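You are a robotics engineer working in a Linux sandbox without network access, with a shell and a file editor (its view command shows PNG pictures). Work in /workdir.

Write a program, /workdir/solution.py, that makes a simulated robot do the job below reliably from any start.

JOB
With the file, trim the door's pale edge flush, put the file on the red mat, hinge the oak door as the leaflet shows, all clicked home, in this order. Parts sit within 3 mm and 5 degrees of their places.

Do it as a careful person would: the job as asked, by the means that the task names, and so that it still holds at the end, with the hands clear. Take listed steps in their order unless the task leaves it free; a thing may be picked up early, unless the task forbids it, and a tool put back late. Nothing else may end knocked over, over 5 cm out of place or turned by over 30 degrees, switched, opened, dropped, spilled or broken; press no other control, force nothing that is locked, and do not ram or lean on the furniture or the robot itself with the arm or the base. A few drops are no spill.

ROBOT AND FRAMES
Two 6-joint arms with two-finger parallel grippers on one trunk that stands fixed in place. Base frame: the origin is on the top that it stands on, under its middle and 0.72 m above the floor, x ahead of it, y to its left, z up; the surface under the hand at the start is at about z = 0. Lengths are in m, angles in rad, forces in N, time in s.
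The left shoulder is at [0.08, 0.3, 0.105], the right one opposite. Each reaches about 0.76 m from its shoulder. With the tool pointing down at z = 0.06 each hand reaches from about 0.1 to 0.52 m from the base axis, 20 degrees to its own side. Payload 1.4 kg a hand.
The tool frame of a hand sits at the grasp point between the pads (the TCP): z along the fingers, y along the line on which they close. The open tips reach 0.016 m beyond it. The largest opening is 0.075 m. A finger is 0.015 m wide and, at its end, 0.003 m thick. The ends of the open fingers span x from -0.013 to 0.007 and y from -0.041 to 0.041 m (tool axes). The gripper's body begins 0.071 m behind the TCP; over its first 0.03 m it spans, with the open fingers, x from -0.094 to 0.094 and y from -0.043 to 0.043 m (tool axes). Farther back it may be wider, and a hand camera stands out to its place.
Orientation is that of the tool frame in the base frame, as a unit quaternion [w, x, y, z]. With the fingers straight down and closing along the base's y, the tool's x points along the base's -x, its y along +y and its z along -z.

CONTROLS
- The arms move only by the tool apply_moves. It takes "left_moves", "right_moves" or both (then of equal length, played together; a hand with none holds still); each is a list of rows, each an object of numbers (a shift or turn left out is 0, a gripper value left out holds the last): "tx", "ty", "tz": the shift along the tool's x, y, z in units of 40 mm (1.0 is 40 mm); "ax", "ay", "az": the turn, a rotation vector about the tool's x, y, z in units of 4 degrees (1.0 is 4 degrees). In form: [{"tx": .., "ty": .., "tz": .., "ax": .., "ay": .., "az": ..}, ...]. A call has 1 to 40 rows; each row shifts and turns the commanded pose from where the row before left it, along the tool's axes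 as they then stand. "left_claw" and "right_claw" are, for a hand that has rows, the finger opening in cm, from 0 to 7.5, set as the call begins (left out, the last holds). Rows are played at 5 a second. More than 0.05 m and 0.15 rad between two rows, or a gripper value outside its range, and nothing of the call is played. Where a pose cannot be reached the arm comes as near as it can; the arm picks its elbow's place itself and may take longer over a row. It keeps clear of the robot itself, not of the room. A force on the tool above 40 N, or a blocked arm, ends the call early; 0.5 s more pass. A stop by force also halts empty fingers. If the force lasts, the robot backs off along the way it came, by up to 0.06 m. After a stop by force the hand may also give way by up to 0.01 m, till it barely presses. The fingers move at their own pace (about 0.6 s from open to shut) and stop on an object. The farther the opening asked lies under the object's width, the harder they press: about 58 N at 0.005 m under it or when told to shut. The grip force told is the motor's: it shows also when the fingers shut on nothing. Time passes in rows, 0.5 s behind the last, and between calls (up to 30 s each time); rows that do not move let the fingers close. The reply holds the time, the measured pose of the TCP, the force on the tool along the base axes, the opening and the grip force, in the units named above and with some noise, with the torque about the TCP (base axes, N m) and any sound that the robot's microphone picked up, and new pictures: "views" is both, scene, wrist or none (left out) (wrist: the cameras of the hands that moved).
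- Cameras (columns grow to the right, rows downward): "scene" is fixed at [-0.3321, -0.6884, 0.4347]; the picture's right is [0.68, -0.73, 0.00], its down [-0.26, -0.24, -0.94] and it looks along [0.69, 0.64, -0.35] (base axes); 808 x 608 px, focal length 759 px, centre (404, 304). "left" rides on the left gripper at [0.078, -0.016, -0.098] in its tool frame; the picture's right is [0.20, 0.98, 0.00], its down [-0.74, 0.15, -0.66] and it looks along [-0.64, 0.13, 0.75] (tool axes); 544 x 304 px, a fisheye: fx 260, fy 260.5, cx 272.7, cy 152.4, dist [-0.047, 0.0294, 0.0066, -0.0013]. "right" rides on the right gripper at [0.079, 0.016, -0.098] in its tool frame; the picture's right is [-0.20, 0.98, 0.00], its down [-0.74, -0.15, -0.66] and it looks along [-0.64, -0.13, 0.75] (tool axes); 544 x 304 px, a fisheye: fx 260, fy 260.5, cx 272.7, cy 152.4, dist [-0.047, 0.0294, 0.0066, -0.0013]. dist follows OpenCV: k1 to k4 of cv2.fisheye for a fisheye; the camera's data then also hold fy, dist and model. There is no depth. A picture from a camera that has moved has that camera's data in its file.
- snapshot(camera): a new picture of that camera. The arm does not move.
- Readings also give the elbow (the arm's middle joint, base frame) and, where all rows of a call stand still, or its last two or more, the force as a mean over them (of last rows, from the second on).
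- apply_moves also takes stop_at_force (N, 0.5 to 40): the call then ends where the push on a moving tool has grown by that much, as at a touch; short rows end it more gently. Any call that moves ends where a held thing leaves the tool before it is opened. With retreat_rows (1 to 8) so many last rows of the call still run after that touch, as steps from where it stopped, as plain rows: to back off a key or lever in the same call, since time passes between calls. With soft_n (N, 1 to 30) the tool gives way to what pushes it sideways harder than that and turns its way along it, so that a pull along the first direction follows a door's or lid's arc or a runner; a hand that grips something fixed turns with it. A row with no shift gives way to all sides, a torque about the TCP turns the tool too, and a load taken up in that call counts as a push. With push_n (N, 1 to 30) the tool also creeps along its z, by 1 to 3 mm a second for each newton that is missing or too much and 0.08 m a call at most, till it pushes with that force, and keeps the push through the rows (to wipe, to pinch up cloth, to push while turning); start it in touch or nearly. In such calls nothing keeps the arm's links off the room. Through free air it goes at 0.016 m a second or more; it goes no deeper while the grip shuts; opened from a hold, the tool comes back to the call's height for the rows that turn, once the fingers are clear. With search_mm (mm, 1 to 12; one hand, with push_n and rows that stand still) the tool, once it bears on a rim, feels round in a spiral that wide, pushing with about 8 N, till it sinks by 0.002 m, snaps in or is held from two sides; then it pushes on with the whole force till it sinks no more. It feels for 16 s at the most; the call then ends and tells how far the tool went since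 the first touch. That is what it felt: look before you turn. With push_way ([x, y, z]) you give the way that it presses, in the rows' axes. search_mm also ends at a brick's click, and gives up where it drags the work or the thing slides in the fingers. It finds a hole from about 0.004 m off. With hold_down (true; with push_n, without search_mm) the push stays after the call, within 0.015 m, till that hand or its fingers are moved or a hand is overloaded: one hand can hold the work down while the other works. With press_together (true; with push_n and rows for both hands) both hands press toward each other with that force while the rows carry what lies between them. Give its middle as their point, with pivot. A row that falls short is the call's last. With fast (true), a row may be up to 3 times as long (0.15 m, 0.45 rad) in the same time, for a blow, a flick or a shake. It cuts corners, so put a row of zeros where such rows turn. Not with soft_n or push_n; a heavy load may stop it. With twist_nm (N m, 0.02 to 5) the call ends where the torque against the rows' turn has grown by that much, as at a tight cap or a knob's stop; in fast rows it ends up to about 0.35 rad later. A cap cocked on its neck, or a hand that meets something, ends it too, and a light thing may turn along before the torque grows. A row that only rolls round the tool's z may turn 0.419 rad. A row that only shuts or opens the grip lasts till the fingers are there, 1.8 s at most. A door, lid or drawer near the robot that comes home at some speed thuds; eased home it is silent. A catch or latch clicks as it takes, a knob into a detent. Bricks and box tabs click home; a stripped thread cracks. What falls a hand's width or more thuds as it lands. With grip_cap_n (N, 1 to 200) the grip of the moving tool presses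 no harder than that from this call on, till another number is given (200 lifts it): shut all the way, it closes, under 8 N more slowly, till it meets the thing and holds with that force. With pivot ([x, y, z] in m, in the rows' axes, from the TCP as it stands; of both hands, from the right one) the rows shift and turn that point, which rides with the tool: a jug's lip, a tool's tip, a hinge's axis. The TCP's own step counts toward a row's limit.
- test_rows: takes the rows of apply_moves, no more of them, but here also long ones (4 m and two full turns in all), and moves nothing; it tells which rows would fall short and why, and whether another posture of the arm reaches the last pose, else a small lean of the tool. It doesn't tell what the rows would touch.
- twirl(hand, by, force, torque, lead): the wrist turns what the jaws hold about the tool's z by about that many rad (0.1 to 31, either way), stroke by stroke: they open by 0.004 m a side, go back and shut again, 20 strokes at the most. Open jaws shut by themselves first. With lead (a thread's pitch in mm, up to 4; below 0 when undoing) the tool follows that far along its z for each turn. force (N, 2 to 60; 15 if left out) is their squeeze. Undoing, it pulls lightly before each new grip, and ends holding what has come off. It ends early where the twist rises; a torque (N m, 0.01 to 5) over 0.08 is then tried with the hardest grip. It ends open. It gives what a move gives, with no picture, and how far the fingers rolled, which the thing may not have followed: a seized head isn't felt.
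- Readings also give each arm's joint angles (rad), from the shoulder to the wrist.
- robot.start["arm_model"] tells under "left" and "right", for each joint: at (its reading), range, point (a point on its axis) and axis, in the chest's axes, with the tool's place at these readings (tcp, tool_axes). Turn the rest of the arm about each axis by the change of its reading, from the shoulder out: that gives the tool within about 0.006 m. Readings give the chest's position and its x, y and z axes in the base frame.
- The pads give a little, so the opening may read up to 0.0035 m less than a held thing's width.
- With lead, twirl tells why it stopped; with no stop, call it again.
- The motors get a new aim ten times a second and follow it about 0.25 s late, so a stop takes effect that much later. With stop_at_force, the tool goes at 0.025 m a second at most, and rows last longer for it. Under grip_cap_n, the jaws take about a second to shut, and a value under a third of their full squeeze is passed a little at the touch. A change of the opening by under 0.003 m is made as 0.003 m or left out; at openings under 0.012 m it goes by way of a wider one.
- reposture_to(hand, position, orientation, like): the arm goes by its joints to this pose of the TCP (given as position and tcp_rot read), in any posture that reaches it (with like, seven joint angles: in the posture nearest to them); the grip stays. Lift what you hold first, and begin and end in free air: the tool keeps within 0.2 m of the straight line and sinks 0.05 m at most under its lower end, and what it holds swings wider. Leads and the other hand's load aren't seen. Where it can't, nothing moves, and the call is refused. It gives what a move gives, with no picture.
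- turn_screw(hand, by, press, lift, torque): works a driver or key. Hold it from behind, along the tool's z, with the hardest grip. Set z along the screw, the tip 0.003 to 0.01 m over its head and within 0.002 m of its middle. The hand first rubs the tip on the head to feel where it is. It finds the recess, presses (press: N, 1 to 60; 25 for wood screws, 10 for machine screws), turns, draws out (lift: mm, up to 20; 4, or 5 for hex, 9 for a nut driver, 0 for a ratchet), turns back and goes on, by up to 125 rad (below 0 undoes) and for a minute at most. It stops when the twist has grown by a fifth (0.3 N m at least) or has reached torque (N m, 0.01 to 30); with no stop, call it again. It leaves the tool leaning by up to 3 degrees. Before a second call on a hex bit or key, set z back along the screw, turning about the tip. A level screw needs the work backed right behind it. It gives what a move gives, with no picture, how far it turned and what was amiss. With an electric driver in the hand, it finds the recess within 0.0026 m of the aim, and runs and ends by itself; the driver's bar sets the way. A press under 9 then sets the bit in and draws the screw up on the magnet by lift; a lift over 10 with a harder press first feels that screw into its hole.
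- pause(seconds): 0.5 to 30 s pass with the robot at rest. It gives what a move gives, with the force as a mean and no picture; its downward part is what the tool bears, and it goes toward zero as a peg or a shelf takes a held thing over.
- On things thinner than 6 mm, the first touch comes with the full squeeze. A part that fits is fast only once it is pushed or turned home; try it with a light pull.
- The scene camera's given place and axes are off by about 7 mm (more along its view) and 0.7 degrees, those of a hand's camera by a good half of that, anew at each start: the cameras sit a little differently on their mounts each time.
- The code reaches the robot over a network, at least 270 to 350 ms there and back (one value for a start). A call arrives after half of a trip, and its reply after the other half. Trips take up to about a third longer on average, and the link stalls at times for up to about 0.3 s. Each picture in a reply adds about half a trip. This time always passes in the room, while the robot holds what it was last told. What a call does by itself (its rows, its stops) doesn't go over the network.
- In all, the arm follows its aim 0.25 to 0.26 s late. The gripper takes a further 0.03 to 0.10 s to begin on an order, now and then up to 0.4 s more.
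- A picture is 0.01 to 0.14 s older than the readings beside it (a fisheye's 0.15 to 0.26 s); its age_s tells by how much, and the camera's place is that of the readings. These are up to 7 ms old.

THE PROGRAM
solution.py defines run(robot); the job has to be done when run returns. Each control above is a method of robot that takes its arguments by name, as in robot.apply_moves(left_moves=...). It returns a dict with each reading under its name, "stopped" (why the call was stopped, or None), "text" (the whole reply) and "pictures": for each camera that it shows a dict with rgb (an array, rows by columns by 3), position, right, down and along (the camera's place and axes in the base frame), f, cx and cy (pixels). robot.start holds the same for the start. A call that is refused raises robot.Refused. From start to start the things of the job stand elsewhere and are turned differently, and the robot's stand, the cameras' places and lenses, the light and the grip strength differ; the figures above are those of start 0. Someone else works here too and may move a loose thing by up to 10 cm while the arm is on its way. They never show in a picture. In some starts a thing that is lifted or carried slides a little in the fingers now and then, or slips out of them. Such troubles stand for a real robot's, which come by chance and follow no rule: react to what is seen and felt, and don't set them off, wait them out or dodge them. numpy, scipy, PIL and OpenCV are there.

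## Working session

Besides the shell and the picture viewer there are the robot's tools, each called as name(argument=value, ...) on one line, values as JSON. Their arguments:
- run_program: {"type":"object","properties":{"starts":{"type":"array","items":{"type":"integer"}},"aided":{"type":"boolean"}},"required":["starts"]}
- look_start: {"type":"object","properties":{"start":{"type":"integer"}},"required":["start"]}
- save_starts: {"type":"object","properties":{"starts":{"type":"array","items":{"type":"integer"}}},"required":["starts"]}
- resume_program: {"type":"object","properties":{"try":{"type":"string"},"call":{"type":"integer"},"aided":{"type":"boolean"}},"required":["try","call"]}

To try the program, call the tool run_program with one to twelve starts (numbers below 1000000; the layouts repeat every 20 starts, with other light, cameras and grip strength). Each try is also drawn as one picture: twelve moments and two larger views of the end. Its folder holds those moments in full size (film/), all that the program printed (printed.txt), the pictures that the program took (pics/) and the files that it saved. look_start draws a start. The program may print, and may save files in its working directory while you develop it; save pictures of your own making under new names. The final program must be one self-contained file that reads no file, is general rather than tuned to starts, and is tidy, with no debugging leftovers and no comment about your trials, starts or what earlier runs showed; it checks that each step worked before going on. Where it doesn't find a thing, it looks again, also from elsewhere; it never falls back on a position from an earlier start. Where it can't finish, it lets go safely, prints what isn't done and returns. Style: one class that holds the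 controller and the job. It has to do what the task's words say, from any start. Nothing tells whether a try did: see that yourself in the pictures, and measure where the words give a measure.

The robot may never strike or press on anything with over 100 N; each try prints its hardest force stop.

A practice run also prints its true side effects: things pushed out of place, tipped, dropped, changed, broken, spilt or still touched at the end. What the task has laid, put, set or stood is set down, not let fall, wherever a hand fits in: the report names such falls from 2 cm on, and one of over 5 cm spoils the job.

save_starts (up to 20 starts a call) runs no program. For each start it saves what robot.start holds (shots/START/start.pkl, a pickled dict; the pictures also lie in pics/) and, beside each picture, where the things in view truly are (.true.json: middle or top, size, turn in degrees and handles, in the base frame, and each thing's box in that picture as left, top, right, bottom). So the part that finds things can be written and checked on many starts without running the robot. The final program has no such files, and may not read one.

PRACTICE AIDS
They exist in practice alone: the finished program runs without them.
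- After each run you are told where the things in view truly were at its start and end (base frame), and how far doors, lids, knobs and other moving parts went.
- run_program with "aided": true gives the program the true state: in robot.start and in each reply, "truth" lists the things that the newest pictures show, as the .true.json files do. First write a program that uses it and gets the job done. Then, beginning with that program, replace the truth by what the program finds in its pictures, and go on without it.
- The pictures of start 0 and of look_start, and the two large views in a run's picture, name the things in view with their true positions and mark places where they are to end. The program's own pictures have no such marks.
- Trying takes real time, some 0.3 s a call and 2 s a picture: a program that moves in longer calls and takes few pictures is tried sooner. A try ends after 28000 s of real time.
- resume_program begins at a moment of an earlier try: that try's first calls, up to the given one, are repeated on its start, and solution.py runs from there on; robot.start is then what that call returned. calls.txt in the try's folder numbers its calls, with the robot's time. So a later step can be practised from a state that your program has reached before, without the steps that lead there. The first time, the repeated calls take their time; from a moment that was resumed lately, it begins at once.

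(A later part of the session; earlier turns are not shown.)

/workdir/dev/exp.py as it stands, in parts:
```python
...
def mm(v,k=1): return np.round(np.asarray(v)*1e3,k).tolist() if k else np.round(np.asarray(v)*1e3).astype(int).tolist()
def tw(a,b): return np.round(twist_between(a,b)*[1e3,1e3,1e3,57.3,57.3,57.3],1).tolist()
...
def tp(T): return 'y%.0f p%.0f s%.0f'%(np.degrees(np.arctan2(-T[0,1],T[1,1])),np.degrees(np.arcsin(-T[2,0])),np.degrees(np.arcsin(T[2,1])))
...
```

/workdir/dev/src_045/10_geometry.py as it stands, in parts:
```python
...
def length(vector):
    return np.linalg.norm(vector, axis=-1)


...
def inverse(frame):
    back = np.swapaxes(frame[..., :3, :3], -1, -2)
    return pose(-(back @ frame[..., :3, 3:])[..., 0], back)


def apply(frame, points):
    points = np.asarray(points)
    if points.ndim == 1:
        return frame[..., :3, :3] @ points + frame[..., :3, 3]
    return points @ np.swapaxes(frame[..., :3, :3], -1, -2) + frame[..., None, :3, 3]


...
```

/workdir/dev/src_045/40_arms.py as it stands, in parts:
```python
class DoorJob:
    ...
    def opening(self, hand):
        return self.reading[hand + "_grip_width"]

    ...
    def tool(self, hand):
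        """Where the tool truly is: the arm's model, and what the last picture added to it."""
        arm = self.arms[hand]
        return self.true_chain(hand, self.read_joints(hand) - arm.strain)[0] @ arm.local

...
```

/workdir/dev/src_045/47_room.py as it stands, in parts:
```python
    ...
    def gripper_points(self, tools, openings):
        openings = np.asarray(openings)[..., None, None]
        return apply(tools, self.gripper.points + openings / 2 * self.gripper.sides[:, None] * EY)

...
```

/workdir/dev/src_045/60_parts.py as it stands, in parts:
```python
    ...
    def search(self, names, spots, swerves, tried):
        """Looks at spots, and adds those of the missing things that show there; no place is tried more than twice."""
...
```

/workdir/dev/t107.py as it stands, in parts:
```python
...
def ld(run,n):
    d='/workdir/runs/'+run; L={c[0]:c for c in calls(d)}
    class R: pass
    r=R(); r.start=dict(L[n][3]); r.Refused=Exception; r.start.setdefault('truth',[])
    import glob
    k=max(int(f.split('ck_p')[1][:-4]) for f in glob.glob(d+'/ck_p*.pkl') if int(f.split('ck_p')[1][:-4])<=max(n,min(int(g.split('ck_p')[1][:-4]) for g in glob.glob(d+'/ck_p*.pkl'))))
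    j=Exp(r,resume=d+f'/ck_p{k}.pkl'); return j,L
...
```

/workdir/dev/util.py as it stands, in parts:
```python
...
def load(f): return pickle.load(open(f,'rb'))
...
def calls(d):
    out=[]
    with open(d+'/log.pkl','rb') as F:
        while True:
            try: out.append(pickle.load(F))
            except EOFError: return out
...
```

```bash
cd /workdir; python dev/t111.py 045_start341 225 236 pin 2>&1 | cut -c1-260; sed -n 225,236p runs/045_start341/calls.txt | cut -c1-250; cd dev; python sv.py a.png 3 1.0 045_start341:22,23,72,73,74; cat src/40_arms.py src/45_moves.py
```

```text
225 left 5 None [336.3  39.1 100.4] [-0.6, 0.0, 0.6] 0.0225 0.1 [0.773, 0.518, 0.0, 1.257, 1.286, 1.539, -0.264] [([133, 229, 11], 0, -127.0)]
226 left 21 2.4 [146.8 214.   53.5] [-0.4, 0.2, 1.0] 0.0225 0.1 [0.855, -0.326, 0.0, 2.391, 1.196, 1.82, 0.852] [([133, 229, 11], 0, -127.0)]
227 left 4 None [136.5 220.   37.4] [2.7, -0.5, 10.2] 0.025 0.1 [0.895, -0.375, 0.0, 2.485, 1.14, 1.831, 0.894] [([133, 229, 11], 0, -127.0)]
228 left 1 None [135.6 219.8  36.2] [1.8, -0.5, 18.1] 0.0248 0.0 [0.902, -0.367, 0.0, 2.487, 1.141, 1.833, 0.904] [([133, 229, 11], 0, -127.0)]
229 left 1 None [135.1 219.6  35.8] [2.2, -1.0, 20.9] 0.0248 0.1 [0.911, -0.368, 0.0, 2.489, 1.141, 1.836, 0.913] [([133, 229, 11], 0, -127.0)]
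230 left 1 None [134.1 221.9  34.4] [1.7, -2.3, 23.5] 0.0248 0.0 [0.902, -0.372, 0.0, 2.498, 1.138, 1.833, 0.906] [([133, 229, 11], 0, -127.0)]
231 left 5 0.0 [121.7 234.7  23.7] [1.5, -0.4, 9.3] 0.0 44.6 [0.894, -0.356, 0.0, 2.552, 1.133, 1.817, 0.895] [([125, 246, 6], 90, -173.0)]
232 left 3 None [121.7 236.2  24.6] [0.5, 0.4, 0.8] 0.0 44.7 [0.894, -0.358, 0.0, 2.55, 1.141, 1.822, 0.892] [([125, 246, 7], 92, -173.0)]
233 left 5 2.4 [122.6 235.4  24.5] [0.5, 0.3, 0.4] 0.024 0.1 [0.894, -0.358, 0.0, 2.55, 1.136, 1.822, 0.892] [([-460, 471, -713], 91, 130.0)]
     heard: thud, thud
234 left 5 None [143.6 228.2  44.6] [-1.3, 0.3, -0.5] 0.024 0.0 [0.824, -0.312, 0.0, 2.433, 1.187, 1.836, 0.817] [([-490, 510, -713], 91, 124.0)]
235 left 29 7.5 [141.5 187.   77.3] [-1.0, 0.2, 0.6] 0.0747 0.0 [0.984, -0.093, 0.0, 2.175, 1.297, 1.58, -0.084] [([-490, 510, -713], 91, 124.0)]
236 left 13 7.5 [170.3 218.4  77.2] [0.5, -0.1, 0.4] 0.0747 0.1 [0.396, -0.138, 0.0, 2.218, 1.29, 1.468, 0.365] [([-490, 510, -713], 91, 124.0)]
225 916.4 s apply_moves
226 940.1 s apply_moves
227 942.5 s apply_moves
228 943.7 s apply_moves
229 944.7 s apply_moves
230 945.8 s apply_moves
231 947.8 s apply_moves
232 949.3 s apply_moves
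233 951.4 s apply_moves
234 953.2 s apply_moves
235 960.1 s apply_moves
236 964.1 s apply_moves

class DoorJob:
    """The controller of both arms and the job that they do."""

    def __init__(self, robot):
        self.robot = robot
        self.reading = robot.start
        self.random = np.random.default_rng(0)
        self.board = np.eye(4)
        self.arms = {hand: self.make_arm(hand) for hand in HANDS}
        for hand, arm in self.arms.items():
            arm.aim = self.read_joints(hand)
        self.shapes, self.gripper, self.floor = make_shapes(), make_gripper(), make_floor()
        self.file_place = laid_file(np.array([(0, MAT_Y, 0)]), np.array([30.0]), self.floor)[0]
        self.parts, self.shunned, self.clicked = [], [], False

    # ------------------------------------------------------------------ the arms

    def make_arm(self, hand):
        """An arm's nominal chain with all joints at zero, and the errors that pictures will tell.

        They are: its base's shift (3), joint offsets (6), joint sag (4), the camera's turn (3), its base's lean (2).
        """
        start = self.robot.start
        model, used = start["arm_model"][hand], [0, 1, 3, 4, 5, 6]
        chest = pose(start["chest position"], squared_up(np.array(start["chest axes"]).T))
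        spread = np.r_[0.02, 0.02, 0.002, [0.03, 0.02, 0.03, 0.03, 0.03, 0.03], 0.4 * SAG, [0.007] * 3, 0.005, 0.008]
        arm = Record(used=used, limits=np.array(model["range"])[used],
                     points=apply(chest, np.array(model["point"])[used]),
                     axes=unit(np.array(model["axis"])[used]) @ chest[:3, :3].T,
                     tool=chest @ pose(model["tcp"], squared_up(np.array(model["tool_axes"]).T)),
                     mount=inverse(self.read_pose(hand)) @ make_view(start["pictures"][hand]).frame,
                     errors=np.r_[np.zeros(9), SAG, np.zeros(4), -0.015], doubt=np.diag(spread ** 2),
                     local=np.eye(4), play=0.0, strain=0.0, side=None, tips=[], ways_back=[], sighted=False,
                     parked=False, held=None)
        arm.tool, arm.points, arm.axes = self.chain(arm, -np.array(model["at"])[used])
        return arm

    def read_pose(self, hand):
        w, x, y, z = self.reading[hand + "_tcp_rot"]
        return pose(self.reading[hand + "_position"], Rotation.from_quat([x, y, z, w]).as_matrix())

    def read_joints(self, hand):
        """The joint angles, sharpened by the tool's pose, which is told more finely."""
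        arm = self.arms[hand]
        joints = np.array(self.reading[hand + "_joint angles"])[arm.used]
        tool, points, axes = self.chain(arm, joints)
        slopes = np.vstack([np.cross(axes, tool[:3, 3] - points).T / 1e-4, axes.T / 1e-3, np.eye(6) / 1e-3])
        miss = twist_between(tool, self.read_pose(hand)) / np.repeat([1e-4, 1e-3], 3)
        return joints + np.linalg.lstsq(slopes, np.r_[miss, np.zeros(6)], rcond=None)[0]

    def opening(self, hand):
        return self.reading[hand + "_grip_width"]

    @staticmethod
    def chain(arm, joints):
        """The tool's pose and the joints' points and axes in the base frame."""
        rotations = turn(arm.axes * joints[..., None])
        frames = pose(arm.points - (rotations @ arm.points[..., None])[..., 0], rotations)
        for i in range(1, 6):
            frames[..., i, :, :] = frames[..., i - 1, :, :] @ frames[..., i, :, :]
        points, axes = ((frames[..., :3, :3] @ vectors[..., None])[..., 0] for vectors in (arm.points, arm.axes))
        return frames[..., 5, :, :] @ arm.tool, points + frames[..., :3, 3], axes

    @staticmethod
    def unchain(arm, tool):
        """The joint angles for a tool pose in the base frame: elbow up, the wrist ahead of the base."""
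        base, shoulder, elbow, hand = arm.points[:4]
        wrist = np.array([arm.points[5, 0], base[1], arm.points[5, 2]])
        motion, mirror = tool @ inverse(arm.tool), np.diag([1, np.sign(base[1]), 1])
        way = (apply(motion, wrist) - base) @ mirror
        bearing = np.arctan2(way[..., 1], way[..., 0])
        rest = turn_about(EZ, -np.degrees(bearing)) @ mirror @ motion[..., :3, :3] @ mirror
        pitch = np.arctan2(-rest[..., 0, 1], -rest[..., 2, 1]) % (2 * np.pi)
        out = np.hypot(way[..., 0], way[..., 1]) + base[0] - shoulder[0] - length(wrist - hand) * np.sin(pitch)
        up = way[..., 2] + base[2] - shoulder[2] - length(wrist - hand) * np.cos(pitch)
        upper, fore = length(elbow - shoulder), length(hand - elbow)
        bend = np.arccos(np.clip((out ** 2 + up ** 2 - upper ** 2 - fore ** 2) / (2 * upper * fore), -1, 1))
        lean = np.arctan2(out, up) - np.arctan2(fore * np.sin(bend), upper + fore * np.cos(bend))
        bend = bend - np.arctan2(hand[0] - elbow[0], hand[2] - elbow[2])
        return np.stack([-bearing, lean, bend, pitch - lean - bend, np.arccos(np.clip(rest[..., 1, 1], -1, 1)),
                         np.arctan2(-rest[..., 1, 0], rest[..., 1, 2])], -1)

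    def loads(self, arm, joints):
        """Gravity's torque on each joint."""
        tool, points, axes = self.chain(arm, joints)
        ends = np.concatenate([points[..., 2:5, :], points[..., 4:, :]], -2)
        ends[..., 4, :] += 0.04 * tool[..., :3, 2]
        carried = np.triu(np.ones((6, 5)), -1) * LINK_MASSES
        levers = carried @ (points[..., 1:, :] + ends) / 2 - carried.sum(1)[:, None] * points
        return -9.81 * (axes[..., 0] * levers[..., 1] - axes[..., 1] * levers[..., 0])

    def true_chain(self, hand, joints):
        """Like chain, but with the arm's errors, in the board's frame."""
        arm = self.arms[hand]
        bent = joints + arm.errors[3:9] + np.r_[0, arm.errors[9:13], 0] * self.loads(arm, joints)
        tool, points, axes = self.chain(arm, bent + np.eye(6)[0] * arm.play)
        frame = self.base_frame(hand)
        return frame @ tool, apply(frame, points), axes @ frame[:3, :3].T

    def base_frame(self, hand):
        arm = self.arms[hand]
        lean = pose(arm.points[0], turn(np.r_[arm.errors[16:], 0])) @ pose(-arm.points[0])
        return shifted(inverse(self.board) @ lean, arm.errors[:3])

    def foot(self, hand):
        """Where the arm stands on the table."""
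        return apply(self.base_frame(hand), self.arms[hand].points[0]) * (1, 1, 0)

    def tool(self, hand):
        """Where the tool truly is: the arm's model, and what the last picture added to it."""
        arm = self.arms[hand]
        return self.true_chain(hand, self.read_joints(hand) - arm.strain)[0] @ arm.local

    def mount(self, hand):
        arm = self.arms[hand]
        return pose(TIP, turn(arm.errors[13:16])) @ pose(-TIP) @ arm.mount

    def solve(self, hand, target, rounds=3):
        """The joint readings that bring the tool to target; slack tells whether the arm can take them."""
        arm, back = self.arms[hand], inverse(self.base_frame(hand))
        wanted = self.unchain(arm, back @ target @ inverse(arm.local))
        joints = wanted - arm.errors[3:9]
        for _ in range(rounds):
            change = wanted - self.unchain(arm, back @ self.true_chain(hand, joints)[0])
            joints = joints + np.clip(change, -0.05, 0.05) * (wanted[..., 2:3] > 0.3)
        return joints

    def slack(self, hand, joints):
        """The angle left to the nearest joint limit, or to a stretched elbow."""
        limits = self.arms[hand].limits
        return np.minimum(np.minimum(joints - limits[:, 0], limits[:, 1] - joints).min(-1), joints[..., 2] - 0.4)

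    # ------------------------------------------------------------------ moves

    def send(self, hand, aims, step, rest=0, claw=None, picture=False, **options):
        """Leads the arm's aim through these joint angles; tells whether all rows ran."""
        arm = self.arms[hand]
        poses = [self.chain(arm, arm.aim)[0]]
        for arm.aim in aims:
            twist = twist_between(poses[-1], self.chain(arm, arm.aim)[0])
            count = int(np.ceil(max(length(twist[:3]) / step, length(twist[3:]) / 0.14, 1e-6)))
            poses += list(nudged(poses[-1], np.outer(np.arange(1, count + 1) / count, twist)))
        poses = np.array(poses + poses[-1:] * rest)
        twists = twist_between(np.eye(4), inverse(poses[:-1]) @ poses[1:])
        rows = [dict(zip(("tx", "ty", "tz", "ax", "ay", "az"), row)) for row in (twists / ROW_UNITS).round(5).tolist()]
        if claw is not None:
            options[hand + "_claw"] = float(np.clip(claw * 100, 0, 7.5))
        for first in range(0, len(rows), 40):
            views = "wrist" if picture and first + 40 >= len(rows) else "none"
            before = self.read_joints(hand)
            self.reading = self.robot.apply_moves(**{hand + "_moves": rows[first:first + 40]}, views=views, **options)
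            arm.play = np.clip(arm.play + before[0] - self.read_joints(hand)[0], -PLAY, PLAY)
            self.listen(self.reading)
            short = re.search(r"\(row (\d+):.*?short by ([\d.]+) m and ([\d.]+) rad", self.reading["text"])
            if self.reading["stopped"]:
                arm.aim = self.read_joints(hand)
                return False
            if short:
                row = first + int(short[1]) - 1
                sizes = length(twists[row].reshape(2, 3))
                missed = min(np.max(np.array(short.groups()[1:], float) / (sizes + 1e-4)), 1)
                arm.aim = self.unchain(arm, poses[row] @ nudged(np.eye(4), twists[row] * (1 - missed)))
                return False
        return True

    def listen(self, reply):
        self.clicked |= bool(re.search(r"heard:.*(snap|click)", reply["text"]))

    def torques(self, hand, joints, spot=PINCH, forces=0):
        """What the joints need to carry the held thing and to make these forces at the tool's spot."""
        held = self.arms[hand].held
        tools, points, axes = self.true_chain(hand, joints)
        forces = forces + EZ * (WEIGHTS[held.shape.name] if held else 0)
        return (np.cross(axes, apply(tools, spot)[..., None, :] - points) @ forces[..., None])[..., 0]

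    def astray(self, hand):
        """After a free move: how much farther the aim lies from the joints than friction and load explain."""
        arm, joints = self.arms[hand], self.read_joints(hand)
        return arm.aim - joints - arm.side * TRAIL - self.torques(hand, joints) / STIFFNESS

    def follow(self, hand, path, step, **options):
        """Takes the arm through free air along these joint readings, leading each joint by its friction."""
        arm, here, aims = self.arms[hand], self.read_joints(hand), []
        side, rest = (0, 0) if arm.side is None else (arm.side, self.astray(hand))
        play = arm.play
        for there in path:
            share = np.clip((there - here) / np.radians(0.1), -1, 1)
            side, play = side * (1 - abs(share)) + share, play * (1 - abs(share[0])) - share[0] * PLAY
            rest = rest * np.clip(1.3 - np.abs(there - here).max() / 0.05, 0, 1)
            aims.append(there + side * TRAIL + rest + np.eye(6)[0] * (arm.play - play))
            here = there
        done = self.send(hand, aims + self.torques(hand, np.array(path)) / STIFFNESS, step, **options)
        arm.strain, arm.side = 0.0, side if done else None
        return done

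    def move(self, hand, *targets, step=0.03, **options):
        """Straight moves from target to target."""
        path = self.solve(hand, np.array(targets))
        return self.slack(hand, path).min() > 0 and self.follow(hand, path, step, **options)

    def swing(self, hand, *stations, **options):
        """A move by the joints, through the joint readings of stations."""
        path, here = [], self.read_joints(hand)
        for there in stations:
            count = int(np.ceil(max(np.abs(there - here).max() / 0.09, 1)))
            path += list(np.linspace(here, there, count + 1)[1:])
            here = there
        return self.follow(hand, path, 0.045, **options)

    def press(self, hand, spot, targets, forces, **options):
        """A row for each tool pose and force: the joints' give makes that force at the tool's spot."""
        joints = self.solve(hand, targets)
        if self.slack(hand, joints).min() < 0:
            return False
        torques = self.torques(hand, joints, spot, forces).reshape(-1, 6)
        strains = torques * np.r_[0, GIVE, 0]
        self.arms[hand].strain, self.arms[hand].side = strains[-1], None
        return self.send(hand, joints + torques / STIFFNESS + strains, 0.03, **options)

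    def settle(self, hand, target, within=0.0005, tries=5):
        """Works the tool to target against the joints' friction; tells by how much it misses."""
        for attempt in range(tries + 1):
            miss = twist_between(self.tool(hand), target)
            off = max(length(miss[:3]), 0.04 * length(miss[3:]))
            if off < within or attempt == tries or not self.move(hand, target):
                return off
```

View /workdir/pics/a.png

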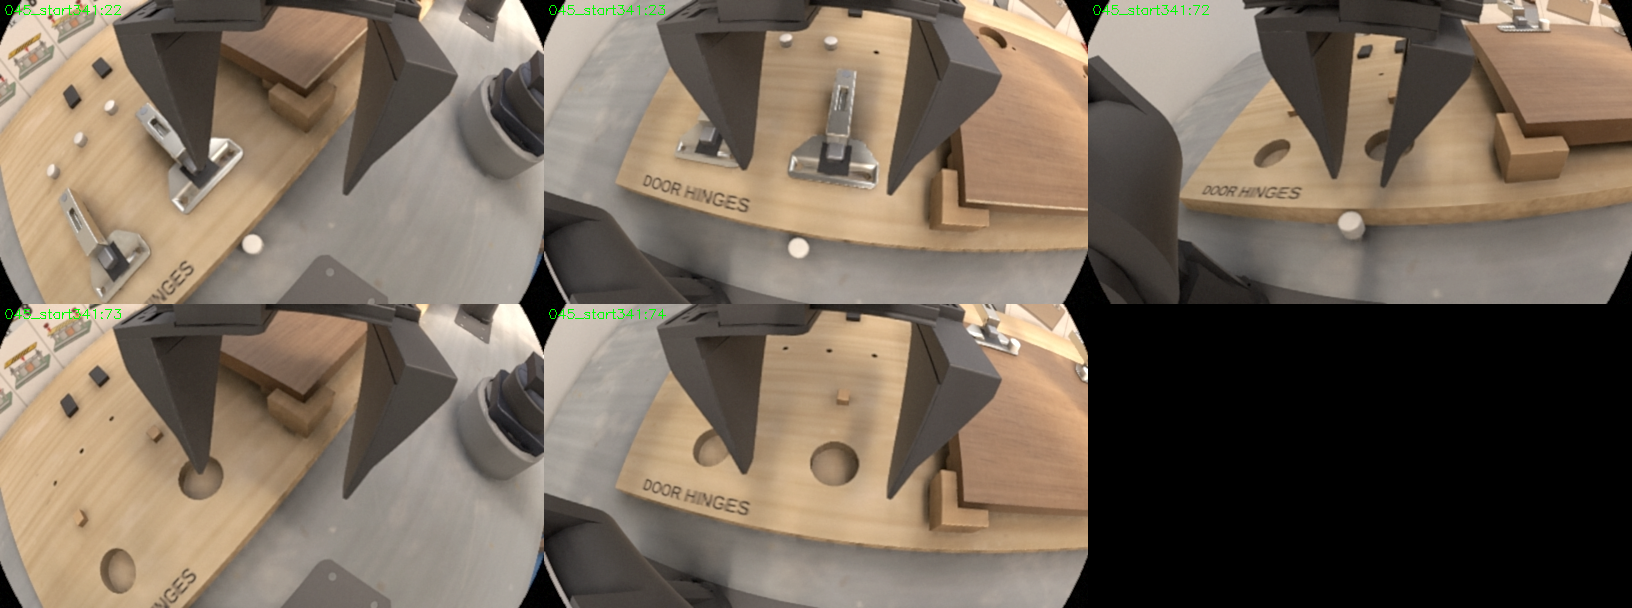

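```bash
cd /workdir; cat dev/src/47_room.py; cat dev/t107.py; cat dev/exp.py | head -150
```

```text
    # ------------------------------------------------------------------ keeping clear of things

    def ground(self, without=None):
        """The heights of the floor and of the known things that lie on it."""
        things = np.zeros_like(self.floor)
        solids = [apply(part.pose, solid.corners) for part in self.parts for solid in part.shape.solids
                  if part is not without and part.in_hand is None]
        for corners in sorted(solids, key=lambda corners: corners[:, 2].max()):
            draw_level(things, corners[:, :2], corners[:, 2].max())
        return np.maximum(self.floor, things)

    def room(self, without=None, margin=1):
        """Height maps of all that stands on the table: a tight and a loose one for poses, and one for routes.

        The tight one keeps that margin (mm) round the things on the ground; below 0 the fingers may brush them.
        """
        ground, (tall, feet) = self.ground(without), np.zeros((2,) + MAP_SIZE, np.float32)
        leaflets = np.arange(MAP_SIZE[0]) / 1000 + MAP_CORNER[0] - BOARD_HALF[0] + 0.002
        tall += np.clip(2.7 * leaflets, 0, 0.3)[:, None]
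        tall[:, round(1000 * (WALL_Y - MAP_CORNER[1])):] = 0.6
        for hand in HANDS:
            draw_level(tall, rectangle(-0.035, 0.035, 0.095), 0.004, self.foot(hand)[:2])
            draw_level(tall, circle(0.051), 0.3, self.foot(hand)[:2])
            draw_level(feet, rectangle(-0.045, 0.045, 0.113), 0.075, self.foot(hand)[:2])
        draw_level(tall, circle(0.055), 0.5, inverse(self.board)[:2, 3])
        maps = [np.maximum(widened(ground, cells), widened(tall, more)) for cells, more in ((margin, 7), (4, 10), (12, 0))]
        return maps[:2] + [np.maximum(maps[2], feet)]

    def way_up(self, tools):
        """The way in which each tool pose is left: up, and slanting outward next to an arm's foot."""
        offsets = (tools[..., None, :3, 3] - [self.foot(hand) for hand in HANDS]) * (1, 1, 0)
        offsets[..., 1] -= np.clip(offsets[..., 1], -0.075, 0.075)
        return EZ + (unit(offsets) * np.clip((0.085 - length(offsets)) / 0.03, 0, 1)[..., None]).sum(-2)

    def backed_off(self, tools, distance):
        """The tool poses taken that far away, as nearly on their way up as the planes of the fingers allow."""
        way, closing = self.way_up(tools), tools[..., :3, 1]
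        return shifted(tools, distance * unit(way - (way * closing).sum(-1, keepdims=True) * closing))

    def gripper_points(self, tools, openings):
        openings = np.asarray(openings)[..., None, None]
        return apply(tools, self.gripper.points + openings / 2 * self.gripper.sides[:, None] * EY)

    def elbow_room(self, hand, joints, openings):
        """How far the hand stays from the limit that the robot keeps round itself, and from the other arm."""
        arm = self.arms[hand]
        mirror = np.array([1, np.sign(arm.points[0, 1]), 1])
        balls = np.vstack([HAND_BALLS, FINGER_BALLS, FINGER_BALLS * (1, -1, 1, 1)])
        sides = np.repeat((0, 0.5, -0.5), (len(HAND_BALLS), len(FINGER_BALLS), len(FINGER_BALLS)))[:, None] * EY
        middles = apply(self.chain(arm, joints)[0], (balls[:, :3] + np.asarray(openings)[..., None, None] * sides) * mirror)
        other = middles - arm.points[0] * (1, -1, 0)
        gaps = length(other - np.minimum(other[..., 2:], 0.35) * EZ) - np.interp(other[..., 2], (0.02, 0.1), (0.04, 0.075))
        middles[..., 1] = np.abs(middles[..., 1])
        for ball in BODY_BALLS:
            gaps = np.minimum(gaps, length(middles - ball[:3]) - ball[3])
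        return (gaps - balls[:, 3]).min(-1)

    def pose_costs(self, hand, tools, openings, room, margin=0.0):
        """How awkward each tool pose is; infinite where it is out of reach or has less than margin under it."""
        costs, openings = np.full(len(tools), np.inf), np.broadcast_to(openings, len(tools))
        for first in range(0, len(tools), 4000):
            joints = self.solve(hand, tools[first:first + 4000], 0)
            some = np.flatnonzero(self.slack(hand, joints) > 0.05)
            some, joints = first + some, joints[some]
            above = self.backed_off(tools[some], 0.03)
            raised = self.solve(hand, above, 0)
            slack = np.minimum(self.slack(hand, joints), self.slack(hand, raised) + 0.03).clip(0.01)
            points = self.gripper_points(tools[some], openings[some]) - np.outer(self.gripper.margins, EZ)
            tight, loose = (gap_under(heights, points) - margin for heights in room[:2])
            free = self.elbow_room(hand, joints, openings[some])
            near = (free > 0) & (free < 0.03) & (tight > 0)
            for stage in (joints + raised) / 2, raised:
                free[near] = np.minimum(free[near], self.elbow_room(hand, stage[near], openings[some][near]))
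            tight = np.minimum(tight, gap_under(room[0], points + (above - tools[some])[:, None, :3, 3]) + 0.01)
            lean = np.degrees(np.arccos(-tools[some, 2, 2].clip(-1, 1)))
            cost = 0.06 / slack + (lean / 45) ** 2 + 0.15 * joints[:, 5] ** 2 + 2 * np.clip(1 - free / 0.025, 0, 1)
            cost += np.clip(-loose / 0.002, 0, 1) + np.clip(1 - tight / 0.0015, 0, 1)
            costs[some] = np.where((tight > 0) & (free > 0) & (slack > 0.05), cost, np.inf)
        for other, tool in self.shunned:
            apart = length(tools[:, :3, 3] - tool[:3, 3]) / 0.03 + (3 - (tools * tool)[:, :3, :3].sum((1, 2))) / 0.15
            costs += 6 * np.clip(1 - apart, 0, 1) * (other == hand)
        return costs

    def route(self, hand, stations, claw, heights, margin):
        """Joint readings through these stations, raised so that margin stays under the gripper and what it holds."""
        arm = self.arms[hand]
        path = np.vstack([np.linspace(first, second, int(np.abs(second - first).max() / 0.07) + 2)
                          for first, second in zip(stations, stations[1:])])
        tools = self.true_chain(hand, path)[0]
        points = self.gripper_points(tools, claw)
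        if arm.held is not None:
            points = np.concatenate([points, apply(tools @ arm.held.in_hand, arm.held.shape.outline)], 1)
        lifts = np.clip(margin - gap_under(heights, points), 0, None)
        path = self.solve(hand, shifted(tools, cv2.dilate(lifts[:, None], np.ones((3, 1))) * EZ))
        path[:, 3] -= np.clip(path[:, 3] - arm.limits[3, 1] + 0.03, 0, 0.12)
        ways = np.vstack([np.linspace(stations[0], path[0], 4), path, np.linspace(path[-1], stations[-1], 4)])
        slack, free = self.slack(hand, ways), self.elbow_room(hand, ways, claw)
        fits = slack.min() > min(slack[0] - 0.005, 0.01) and free.min() > min(free[[0, -1]].min() - 0.002, 0.004)
        return np.vstack([path, stations[-1]]) if fits and lifts.max() < 0.14 else None

    def travel(self, hand, target, claw=None):
        """Takes the tool to target over all that is in its way, after the other hand has made room; a picture comes with it."""
        arm, other = self.arms[hand], HANDS[hand == "left"]
        if not self.arms[other].parked and not self.park(other):
            return False
        path = self.find_route(hand, target, claw)
        if path is None and arm.held is None and not arm.parked and self.park(hand):
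            path = self.find_route(hand, target, claw)
        if path is None:
            return False
        if claw is not None and claw < self.opening(hand) - 0.005 and self.elbow_room(hand, path, 0.075).min() < 0.02:
            self.send(hand, [], 1, rest=4, claw=claw)
        return self.take_route(hand, path, claw=claw, picture=True)

    def find_route(self, hand, target, claw=None):
        """Joint readings that lead to target, as directly and with as much room as there is; None if none do."""
        arm, heights = self.arms[hand], self.room()[2]
        arm.local, claw = np.eye(4), self.opening(hand) if claw is None else claw
        here, there = self.read_joints(hand), self.solve(hand, target)
        ends = np.array([self.tool(hand), target])
        if arm.held is not None and arm.held.shape.name == "file" and length(ends[1, :3, 3] - ends[0, :3, 3]) > 0.09:
            path = self.low_route(hand, target, heights)
            if path is not None:
                return path
        middle = self.solve(hand, tool_pose(self.foot(hand) + (0.26, 0, 0.14), 0, 15))
        middle[0] = (here[0] + there[0]) / 2
        out, back = (np.r_[np.clip(0.5 * joints[0], -0.5, 0.5), joints[1:]] for joints in (here, there))
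        wide, astern = (self.solve(hand, tools) for tools in (shifted(ends, (0.07, 0, 0.035)), ends @ pose(-0.06 * EZ)))
        for stations in ((), wide, [middle], (wide[0], middle), (middle, wide[1]), (out, middle, back), astern,
                         (astern[0], middle), (middle, astern[1])):
            for margin in (0.05, 0.025, 0.008) if arm.held is None else (0.022, 0.008):
                path = self.route(hand, (here, *stations, there), claw, heights, margin)
                if path is not None:
                    return path
        return None

    def low_route(self, hand, target, heights):
        """Of many bows to target, the one on which the long file stays lowest and clearest; None if none leads there."""
        file, start, here = self.arms[hand].held, self.tool(hand), self.read_joints(hand)
        x, y, yaws = combinations((0, -0.03, 0.03, 0.06), (0, 0.05, 0.1, 0.15), (0, -0.3, 0.25, 0.5))
        bows, sizes = np.c_[x, y, 0 * x, 0 * x, 0 * x, yaws], 0.05 * length(np.c_[x, y, 0.2 * yaws])
        shares, wide, least, best = np.linspace(0, 1, 7)[1:, None], widened(heights, 15), np.inf, None
        for size, bow in zip(np.sort(sizes), bows[np.argsort(sizes)]):
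            if size > least:
                break
            stations = self.solve(hand, nudged(start, shares * twist_between(start, target) + np.sin(np.pi * shares) * bow))
            path = self.route(hand, (here, *stations), self.opening(hand), heights, 0.016)
            if path is not None:
                tools = self.true_chain(hand, path)[0]
                near = gap_under(wide, apply(tools @ file.in_hand, file.shape.outline)) < -0.004
                cost = max(tools[:, 2, 3].max() - max(start[2, 3], target[2, 3]) - 0.008, 0) + 0.0015 * near.sum() + size
                least, best = (cost, path) if cost < least else (least, best)
        return best

    def take_route(self, hand, path, **options):
        """Follows a route, and keeps the part of it that was gone as a way back."""
        arm, here = self.arms[hand], self.read_joints(hand)
        done = self.follow(hand, path, 0.045, rest=2, **options)
        arm.aim = arm.aim - (0.35 * self.astray(hand) if done else 0)
        arm.parked = False
        arm.ways_back = [np.vstack([path[:length(path - self.read_joints(hand)).argmin()][::-1], here])] + arm.ways_back[:2]
        return done

    def park(self, hand):
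        """Takes the hand out of the way; where no route leads there, it first goes back the way it came."""
        arm, side = self.arms[hand], 1 if hand == "left" else -1
        for way_back in arm.ways_back + [None]:
            path = self.find_route(hand, tool_pose(self.foot(hand) + (0.22, side * 0.12, 0.18), side * 20, 18))
            arm.parked = path is not None and self.take_route(hand, path)
            if arm.parked or way_back is None:
                return arm.parked
            self.follow(hand, way_back, 0.045, rest=2)

    def gaze(self, hand, spot, swerve, distance, ahead=False):
        """A view of spot from about that distance; None if there is none.

        It looks about swerve degrees off the arm's own line or, with ahead, off the board's x axis.
        """
        way, eye = EX if ahead else spot - self.foot(hand), self.mount(hand)[:3, 3]
        turns, leans, choice = combinations(np.arange(-90, 91, 10.0), np.arange(-48, 41, 8.0), np.arange(6))
        scales, lows = np.array([(1, 1.12, 1.3, 1, 0.85, 0.7), (0, 0, 0, 1, 1, 1)])[:, choice.astype(int)]
        tools = tool_pose((0, 0, 0), np.degrees(np.arctan2(way[1], way[0])) + swerve + turns, 5 + leans + 12 * lows)
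        aims = eye + unit(TIP + np.outer(0.012 + 0.023 * lows, EX) - eye) * distance * scales[:, None]
        tools = shifted(tools, spot - apply(tools, aims[:, None])[:, 0])
        costs = self.pose_costs(hand, tools, 0.075, self.room(), 0.015) + np.abs(turns) / 20 + np.abs(leans) / 16
        costs += 8 * np.clip(scales - 1, 0, None) + 2 * np.clip(1 - scales, 0, None) + 0.6 * lows
        eyes = apply(tools, eye)
        costs[~unblocked(eyes, spot + 0.002 * EZ) | ahead & (unit(spot - eyes)[:, 0] < 0.38)] = np.inf
        if np.isfinite(costs.min()) and self.travel(hand, tools[costs.argmin()], 0.075):
            return self.look(hand)
        return None

    def nearest_hands(self, spot):
        """The hands in the order in which they suit a look at spot; one that is at work comes first if it can."""
        return sorted(HANDS, key=lambda hand: length(spot - self.foot(hand)) + 0.12 * self.arms[hand].parked)

    def views_of(self, spot, swerves, distance, ahead=False):
        """Views of spot from several sides, by the first hand that gets any."""
        for hand in self.nearest_hands(spot):
            views = list(filter(None, (self.gaze(hand, spot, swerve, distance, ahead) for swerve in swerves)))
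            if views:
                return views
        return []

from exp import *
import exp
exp.say=print
def ld(run,n):
    d='/workdir/runs/'+run; L={c[0]:c for c in calls(d)}
    class R: pass
    r=R(); r.start=dict(L[n][3]); r.Refused=Exception; r.start.setdefault('truth',[])
    import glob
    k=max(int(f.split('ck_p')[1][:-4]) for f in glob.glob(d+'/ck_p*.pkl') if int(f.split('ck_p')[1][:-4])<=max(n,min(int(g.split('ck_p')[1][:-4]) for g in glob.glob(d+'/ck_p*.pkl'))))
    j=Exp(r,resume=d+f'/ck_p{k}.pkl'); return j,L
if __name__=='__main__':
  j,L=ld('036_start203',132)
  for n in range(116,133):
    j.reading=L[n][3]; hand='right'; arm=j.arms[hand]; arm.local=np.eye(4)
    heights=j.room()[2]
    target=tool_pose(j.foot(hand) + (0.2, -0.12, 0.18), -20, 5)
    here, there = j.read_joints(hand), j.solve(hand, target)
    out=[]
    for margin in (.05,.025,.008):
        out.append(j.route(hand,(here,there),heights,margin) is not None)
    j.follow=lambda *a,**k:True
    print(n,[x for x in L[n][2] if 'moves' in x],here,mm(j.tool(hand)[:3,3],0),out,j.go_over(hand,target), 'room',j.elbow_room(hand,here,.075).round(3),'slack',j.slack(hand,here).round(2))
  print('foot',j.foot('right'),j.foot('left'),'board',ps(j.board)); print(there, j.slack(hand,there), j.elbow_room(hand,there,.075))
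  T=target[None]; P=j.gripper_points(T,.075); print(gap_under(heights,P)); 
  print('errors',arm.errors.round(3))
  print([(p.shape.name,ps(p.pose)) for p in j.parts])
  print(P[0][np.argsort(P[0][:,2]-height_under(heights,P[0]))[:3]].round(3))
import os, time, glob
from util import *
class Cap(Exception): pass
class Spy:
    """counts calls, keeps replies"""
    def __init__(s,robot,n=0): s.n0=n; s.cap=10**9; s.t0=time.time(); s.wait=0; s.tcap=10**9; s.r=robot; s.start=robot.start; s.Refused=robot.Refused; s.n=n; s.job=None; s.last=robot.start; s.truth=robot.start.get('truth') or []
    def __getattr__(s,name):
        f=getattr(s.r,name)
        def g(**k):
            if s.n-s.n0>=s.cap or time.time()-s.t0>s.tcap: raise Cap()
            t=time.time(); o=f(**k); s.wait+=time.time()-t; s.n+=1; s.last=o
            with open('log.pkl','ab') as F: pickle.dump((s.n,name,k,{a:b for a,b in o.items() if a!='pictures'}),F)
            if 'truth' in o and o.get('pictures'): s.truth=o['truth']
            odd=[l[:170] for l in o['text'].split('\n') if 'heard' in l or 'out of reach' in l]
            if o.get('stopped') or odd: say(s.n,'!!',(o.get('stopped') or '')[:170],*odd)
            return o
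        return g
def say(*a):
    with open('trace.txt','a') as F: print(*a,file=F)
def mm(v,k=1): return np.round(np.asarray(v)*1e3,k).tolist() if k else np.round(np.asarray(v)*1e3).astype(int).tolist()
def tw(a,b): return np.round(twist_between(a,b)*[1e3,1e3,1e3,57.3,57.3,57.3],1).tolist()
def tilt(F): return np.degrees(np.arccos(np.clip(F[2,2],-1,1)))
def tp(T): return 'y%.0f p%.0f s%.0f'%(np.degrees(np.arctan2(-T[0,1],T[1,1])),np.degrees(np.arcsin(-T[2,0])),np.degrees(np.arcsin(T[2,1])))
def ps(F): return '%s t%.0f h%.0f'%(mm(F[:3,3],0),tilt(F),heading(F))
class Exp(DoorJob):
    def __init__(s,robot,resume=None):
        if resume:
            s.__dict__.update(load(resume)); n=s.robot; s.robot=Spy(robot,n[0]); s.robot.start=n[1]; s.nv=1000; s.reading=robot.start
            s.shapes,s.floor,s.gripper=make_shapes(),make_floor(),make_gripper()
            for p in s.parts: p.shape=s.shapes[p.shape.name]; p.misses=getattr(p,"misses",0); p.pushes=getattr(p,"pushes",0)
            s.clicked=False; s.file_place=laid_file(np.array([(0,MAT_Y,0)]),np.array([30.]),s.floor)[0]
            for a in s.arms.values(): a.side=getattr(a,"side",None); a.ways_back=getattr(a,"ways_back",[])
        else:
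            super().__init__(Spy(robot)); s.nv=0
            s.num=int(os.getcwd().split('start')[1].split('_')[0]); s.origin=true_board(s.num)
    def checkpoint(s,name):
        d=dict(s.__dict__); d['robot']=(s.robot.n,s.robot.start)
        for k in ('shapes','floor','gripper'): d.pop(k)
        pickle.dump(d,open(f'ck_{name}.pkl','wb')); (name[0]!='p') and say('checkpoint',name,'call',s.robot.n,s.clock())
    def look(s,hand,*a,**k):
        v=super().look(hand,*a,**k); s.nv+=1
        d=Record(**{k:x for k,x in vars(v).items() if k not in('smooth','blocked','gripper')}); d.truth=s.robot.truth; d.origin=s.origin; d.opening=s.opening(hand); d.call=s.robot.n
        d.mount=s.mount(hand); h=s.arms[hand].held; d.held=h and (h.shape.name,h.in_hand); d.parts=[(p.shape.name,p.pose,p.seated) for p in s.parts if p is not h]
        pickle.dump(d,open(f'v{s.nv:03d}.pkl','wb')); s.last=v
        if v.agree<.6 or length(v.twist[:3])>.003 and s.nv>8 and not np.any(s.arms[hand].strain): say(s.robot.n,f'   look v{s.nv} agree {v.agree:.2f} twist',mm(v.twist[:3]))
        return v
    def vs(s,shape,F):
        L=[t for t in s.robot.truth if t['name'].split()[-1]==shape.name and 'goal' not in t['name']]
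        if not L or F is None: return 'no truth'
        c=apply(F,shape.corners); c=(c.min(0)+c.max(0))/2 if 0 else apply(F,shape.middle)
        t=min(L,key=lambda t:length(np.array(t['centre'])-s.origin-c))
        return 'err %s t%s y%s'%(mm(c+s.origin-t['centre']),t['tilt'],t['yaw'])
    def note(s,what,*a):
        n=s.robot.n
        if what=='look': a[0].twist,a[0].agree=a[1:]
        elif what=='drift': s.drift=s.held_pose(a[0])[:3,3]-a[1][:3,3]
        elif what in('examine','hover'): p,F,sh=a; say(n,f'v{s.nv}',what,p.shape.name,F is not None and ps(F),'share %.2f'%sh,s.vs(p.shape,F),*(['moved',tw(p.pose,F)] if what=='hover' else []))
        elif what=='in hand':
            p,F,sh=a; h=[h for h in HANDS if s.arms[h].held is p][0]; d=tw(p.in_hand,F)
            say(n,f'v{s.nv}',' in hand',d[0::2],'share %.2f'%sh,'agree %.2f'%s.last.agree,ps(s.tool(h)@F),s.vs(p.shape,s.tool(h)@F))
        elif what=='shut': p,h,T=a; say(n,' shut miss',tw(T,s.tool(h)),'w',s.opening(h))
        elif what=='shake': h,F=a; d=s.drift; H=s.held_pose(h); say(n,f'v{s.nv}   shake drift',mm(d),'seen',tw(F,H),'agree %.2f'%s.last.agree,s.vs(s.arms[h].held.shape,H))
        elif what=='push': say(n,'   push',a[2],tw(a[1],s.tool(a[0]))[:3],'F',s.reading[a[0]+'_force'])
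        elif what=='stroked': say(n,'   stroked',tw(a[0],s.held_pose('right')),'pull %.1f'%a[1])
        elif what=='touch': H=s.held_pose(a[0]); say(n,f'v{s.nv}   touch',tw(a[1],H)[:3],'agree %.2f'%s.last.agree,s.vs(s.arms[a[0]].held.shape,H))
        elif what=='rub':
            h,F,w,goal,sl,ld=a; B=np.array([w,np.cross(EZ,w),EZ]); H=s.held_pose(h); S=s.arms[h].held.shape
            T=[t['centre']-s.origin-apply(F,S.middle) for t in s.robot.last.get('truth') or [] if t['name'].endswith(S.name)]
            say(n,'   rub goal',mm(goal),'at',mm(B@(H-F)[:3,3]),'true',T and mm(B@min(T,key=length),0),'slack',mm(sl),'lead',mm(B[:2]@ld))
        elif what=='plan':
            p,q=a; G=p.shape.grips.frames[q.grip]; s.checkpoint(f'p{n}')
            say(n,'PLAN',p.shape.name,ps(p.pose),'c %.1f'%q.cost,q.hand,'g%.0f/%.1f'%(p.shape.grips.widths[q.grip]*1e3,p.shape.grips.costs[q.grip]),tp(p.pose@G),'->',ps(q.target),tp(q.target@G),'final' if q.final else 'stage')
        elif what=='sweep': say(n,'SWEEP',a[0],mm(apply(a[1],TIP),0),tp(a[1]),'by',mm(a[2],0),'%.1f'%a[3])
        elif what=='ridges': say(n,'ridges',np.round(a[0][::5]*100).astype(int).tolist())
        else: say(n,'  ',what,*[np.round(x,3) if not isinstance(x,str) else x for x in a])
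    def trim_edge(s):
        s.checkpoint('trim'); return super().trim_edge()
    def hinge_door(s):
        s.checkpoint('hinge'); return super().hinge_door()

    def clock(s): return 'real %.0f wait %.0f cpu %.0f'%(time.time()-s.robot.t0,s.robot.wait,time.process_time())
    def go(s,f,calls=700,secs=2400):
        import cProfile,traceback
        s.robot.cap,s.robot.tcap=calls,secs; pr=cProfile.Profile(time.process_time)
        try: say('RESULT',pr.runcall(f))
        except Cap: say('CAPPED')
        except Exception: say(traceback.format_exc())
        pr.dump_stats('prof'); say('end call',s.robot.n,s.clock()); print(*open('trace.txt').readlines()[-2:])
```

```bash
cd /workdir/dev; cat > t130.py <<'E'
from t107 import *
j,L=ld('045_start341',225)
v=load('/workdir/runs/045_start341/v072.pkl')
pin=np.array([.133,.229,.011])-j.origin
print('pin',mm(pin))
j.reading=L[226][3]
arm=j.arms['left']
T0=j.tool('left'); arm.local=inverse(T0)@v.tool; print('local',tw(np.eye(4),arm.local))
for n in range(226,235):
    j.reading=L[n][3]; T=j.tool('left'); P=j.gripper_points(T,j.opening('left'))
    tips=P[j.gripper.points[:,2]==TIP[2]]
    print(n,mm(T[:3,3]),tp(T),'op',j.opening('left'),'pin in tool',mm(apply(inverse(T),pin+[0,0,.0095]))); print('    ',mm(tips[[0,1,-2,-1]]-pin*[1,1,0],0))
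print(L[227][2])
E
OMP_NUM_THREADS=1 python t130.py
```

```text
pin [-186.0, 249.0, 11.0]
local [0.4, -0.9, -0.9, 0.2, 0.2, -0.1]
226 [-170.2, 236.5, 55.0] y-1 p6 s16 op 0.0225 pin in tool [19.6, 2.5, 34.8]
     [[21, 2, 43], [20, -19, 37], [12, 6, 43], [11, -22, 35]]
227 [-180.1, 242.7, 38.7] y-1 p7 s15 op 0.025 pin in tool [8.3, 1.2, 18.3]
     [[11, 10, 27], [11, -14, 20], [2, 13, 27], [2, -17, 19]]
228 [-180.9, 242.6, 37.6] y-0 p7 s16 op 0.0248 pin in tool [7.4, 1.5, 17.4]
     [[10, 10, 26], [10, -14, 19], [1, 13, 26], [1, -17, 17]]
229 [-181.4, 242.4, 37.2] y-0 p7 s16 op 0.0248 pin in tool [6.9, 1.8, 17.1]
     [[10, 9, 26], [10, -14, 19], [1, 13, 25], [1, -17, 17]]
230 [-182.4, 244.6, 35.8] y-0 p7 s16 op 0.0248 pin in tool [5.6, 0.0, 15.4]
     [[9, 12, 24], [9, -12, 17], [0, 15, 24], [0, -15, 16]]
231 [-194.1, 257.0, 25.3] y-1 p4 s18 op 0.0 pin in tool [-8.1, -9.0, 2.6]
     [[-4, 13, 10], [-4, 13, 10], [-13, 16, 11], [-13, 10, 9]]
232 [-194.2, 258.5, 26.3] y-1 p4 s19 op 0.0 pin in tool [-8.2, -10.6, 3.1]
     [[-4, 14, 11], [-4, 14, 11], [-13, 18, 12], [-13, 12, 10]]
233 [-193.4, 257.7, 26.1] y-1 p4 s18 op 0.024 pin in tool [-7.4, -9.8, 3.1]
     [[-3, 25, 15], [-3, 2, 7], [-12, 28, 15], [-12, 0, 6]]
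234 [-173.0, 250.3, 46.4] y-2 p4 s18 op 0.024 pin in tool [14.6, -9.7, 23.1]
     [[18, 18, 35], [17, -5, 28], [9, 21, 36], [8, -8, 26]]
{'left_moves': [{'tx': 0.12854, 'ty': 0.01667, 'tz': 0.1653, 'ax': 0.04917, 'ay': -0.09136, 'az': -0.06329}, {'tx': 0.12952, 'ty': 0.0178, 'tz': 0.16442, 'ax': 0.04917, 'ay': -0.09136, 'az': -0.06329}, {'tx': 0.20608, 'ty': -0.01439, 'tz': 0.20542, 'ax': 0.0773, 'ay': 0.10405, 'az': 0.0024}, {'tx': 0.0, 'ty': 0.0, 'tz': 0.0, 'ax': 0.0, 'ay': 0.0, 'az': 0.0}], 'views': 'none'}
```

```bash
cd /workdir/dev; cat > t131.py <<'E'
from util import *
import glob,re
# slips out: what, and how it landed
nr=0
for d in sorted(glob.glob('/workdir/runs/0[3-4]*_start*')):
    try: tr=open(d+'/trace.txt').read()
    except: continue
    nr+= 'checkpoint hinge' in tr and 'checkpoint trim' in tr
    lines=tr.split('\n'); kind='file'
    L=None
    for l in lines:
        if ' PLAN ' in l: kind=l.split()[2]
        if 'left the tool' in l and kind=='hinge':
            n=int(l.split()[0]); L=L or {c[0]:c for c in calls(d)}
            t=L.get(n+3,L[n])[3].get('truth') or []
            print(d.split('/')[-1],n,kind,np.round(np.array(L[n][3]['left_position'])*1e3),[(np.round(np.array(x['centre'])*1e3).tolist(),x['tilt']) for x in t if x['name'].endswith('hinge')])
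print(nr)
# shut misses
rows=[]
for d in sorted(glob.glob('/workdir/runs/0[3-4]*_start*')):
    try: lines=open(d+'/trace.txt').read().split('\n')
    except: continue
    kind='file'
    for l in lines:
        if ' PLAN ' in l: kind=l.split()[2]; pl=l
        m=re.search(r'^(\d+)  shut miss (\[.*\]) w (.*)',l)
        if m:
            v=np.array(eval(m[2])); rows.append((length(v[:3]),kind,d.split('/')[-1],m[1],v[:3].tolist(),m[3]))
print(len(rows),np.percentile([r[0] for r in rows],[50,90,97,99]))
for r in sorted(rows,reverse=True)[:32]: print(r)
E
OMP_NUM_THREADS=1 python t131.py 2>&1 | cut -c1-200
```

```text
031_start162 154 hinge [361. 246. 110.] [([353.0, 269.0, 30.0], 19), ([422.0, -5.0, 55.0], 1)]
031_start162 215 hinge [412.  -6. 103.] [([422.0, 166.0, 56.0], 0), ([421.0, -3.0, 47.0], 33)]
031_start167 331 hinge [283. 282.  97.] [([276.0, 294.0, 35.0], 21), ([373.0, -5.0, 55.0], 1)]
031_start176 145 hinge [306. 232.  92.] [([302.0, 253.0, 30.0], 19), ([275.0, 365.0, 23.0], 0)]
032_start64 40 hinge [264. 265.  68.] [([275.0, 264.0, 24.0], 0), ([275.0, 365.0, 23.0], 0)]
034_start41 40 hinge [242. 186.  92.] [([245.0, 208.0, 30.0], 19), ([225.0, 315.0, 23.0], 0)]
037_start74 177 hinge [319. 221.  96.] [([422.0, -155.0, 55.0], 1), ([307.0, 245.0, 30.0], 19)]
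045_start343 162 hinge [262. 165. 109.] [([254.0, 191.0, 30.0], 19), ([225.0, 315.0, 23.0], 0)]
045_start346 134 hinge [369. 159. 130.] [([393.0, 240.0, 35.0], 180), ([275.0, 365.0, 23.0], 0)]
045_start367 150 hinge [136. 430.  59.] [([225.0, 315.0, 23.0], 0), ([148.0, 437.0, 16.0], 1)]
69
1081 [0.94 2.52 4.16 6.52]
(np.float64(17.893574265640726), 'pin', '034_start99', '278', [8.8, -5.7, 14.5], '0.0036')
(np.float64(15.33525350295847), 'pin', '045_start341', '231', [-8.3, 11.8, -5.2], '0.0')
(np.float64(13.335666462535723), 'pin', '037_start241', '209', [-9.8, 5.2, -7.4], '0.0')
(np.float64(9.513148795220223), 'hinge', '044_start350', '163', [-3.7, 2.5, 8.4], '0.0')
(np.float64(8.949860334105779), 'hinge', '031_start170', '168', [-3.6, 3.3, 7.5], '0.0')
(np.float64(8.89719056781409), 'hinge', '036_start230', '146', [-2.6, 4.2, 7.4], '0.0')
(np.float64(8.429116205154607), 'hinge', '034_start80', '58', [1.1, 3.0, 7.8], '0.0149')
(np.float64(8.198170527623832), 'hinge', '037_start170', '200', [3.9, -0.4, -7.2], '0.0')
(np.float64(8.094442537939225), 'hinge', '044_start330', '141', [-3.0, 3.6, 6.6], '0.0')
(np.float64(7.718808198161165), 'pin', '031_start174', '329', [0.2, 0.5, 7.7], '0.0115')
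(np.float64(6.977822009767804), 'pin', '034_start77', '73', [-0.7, 1.4, 6.8], '0.0114')
(np.float64(6.401562309311689), 'pin', '034_start42', '120', [-0.4, -4.1, 4.9], '0.0112')
(np.float64(6.397655820689325), 'pin', '037_start74', '317', [1.8, -1.3, 6.0], '0.0115')
(np.float64(6.119640512317697), 'pin', '037_start251', '253', [0.1, 1.2, 6.0], '0.0113')
(np.float64(6.044832503882965), 'pin', '034_start85', '124', [1.3, 1.1, 5.8], '0.0')
(np.float64(5.96992462263972), 'hinge', '036_start239', '126', [0.2, 1.4, 5.8], '0.0151')
(np.float64(5.832666628567074), 'pin', '043_start302', '178', [-4.3, -2.3, -3.2], '0.0115')
(np.float64(5.714892824891819), 'pin', '044_start329', '219', [1.1, -4.8, 2.9], '0.0112')
(np.float64(5.529918625079396), 'pin', '045_start356', '215', [0.5, 4.8, 2.7], '0.011')
(np.float64(5.509083408335728), 'hinge', '044_start337', '126', [-0.1, 0.3, 5.5], '0.015')
(np.float64(5.504543577809154), 'pin', '034_start74', '265', [1.3, -1.9, 5.0], '0.0115')
(np.float64(5.241183072551464), 'pin', '034_start85', '152', [1.5, 1.1, 4.9], '0.0113')
(np.float64(4.960846701924985), 'hinge', '037_start237', '142', [1.1, 0.6, 4.8], '0.0152')
(np.float64(4.887739763939975), 'pin', '031_start176', '226', [-0.7, -4.2, 2.4], '0.0113')
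(np.float64(4.722287581247038), 'hinge', '044_start339', '142', [1.3, 0.6, -4.5], '0.0154')
(np.float64(4.705316142407436), 'pin', '043_start301', '231', [-0.2, -2.3, -4.1], '0.0117')
(np.float64(4.644351407893248), 'hinge', '036_start237', '186', [-0.4, 0.5, 4.6], '0.0152')
(np.float64(4.49221548904324), 'pin', '044_start325', '256', [1.2, 0.5, 4.3], '0.0111')
(np.float64(4.349712634186309), 'pin', '037_start248', '189', [-2.0, 1.4, 3.6], '0.0113')
(np.float64(4.346262762420146), 'pin', '031_start161', '209', [-3.3, 0.4, 2.8], '0.0113')
(np.float64(4.3), 'hinge', '032_start48', '74', [0.9, 0.2, -4.2], '0.0155')
(np.float64(4.240283009422838), 'hinge', '032_start31', '51', [0.3, 0.5, 4.2], '0.0151')
```

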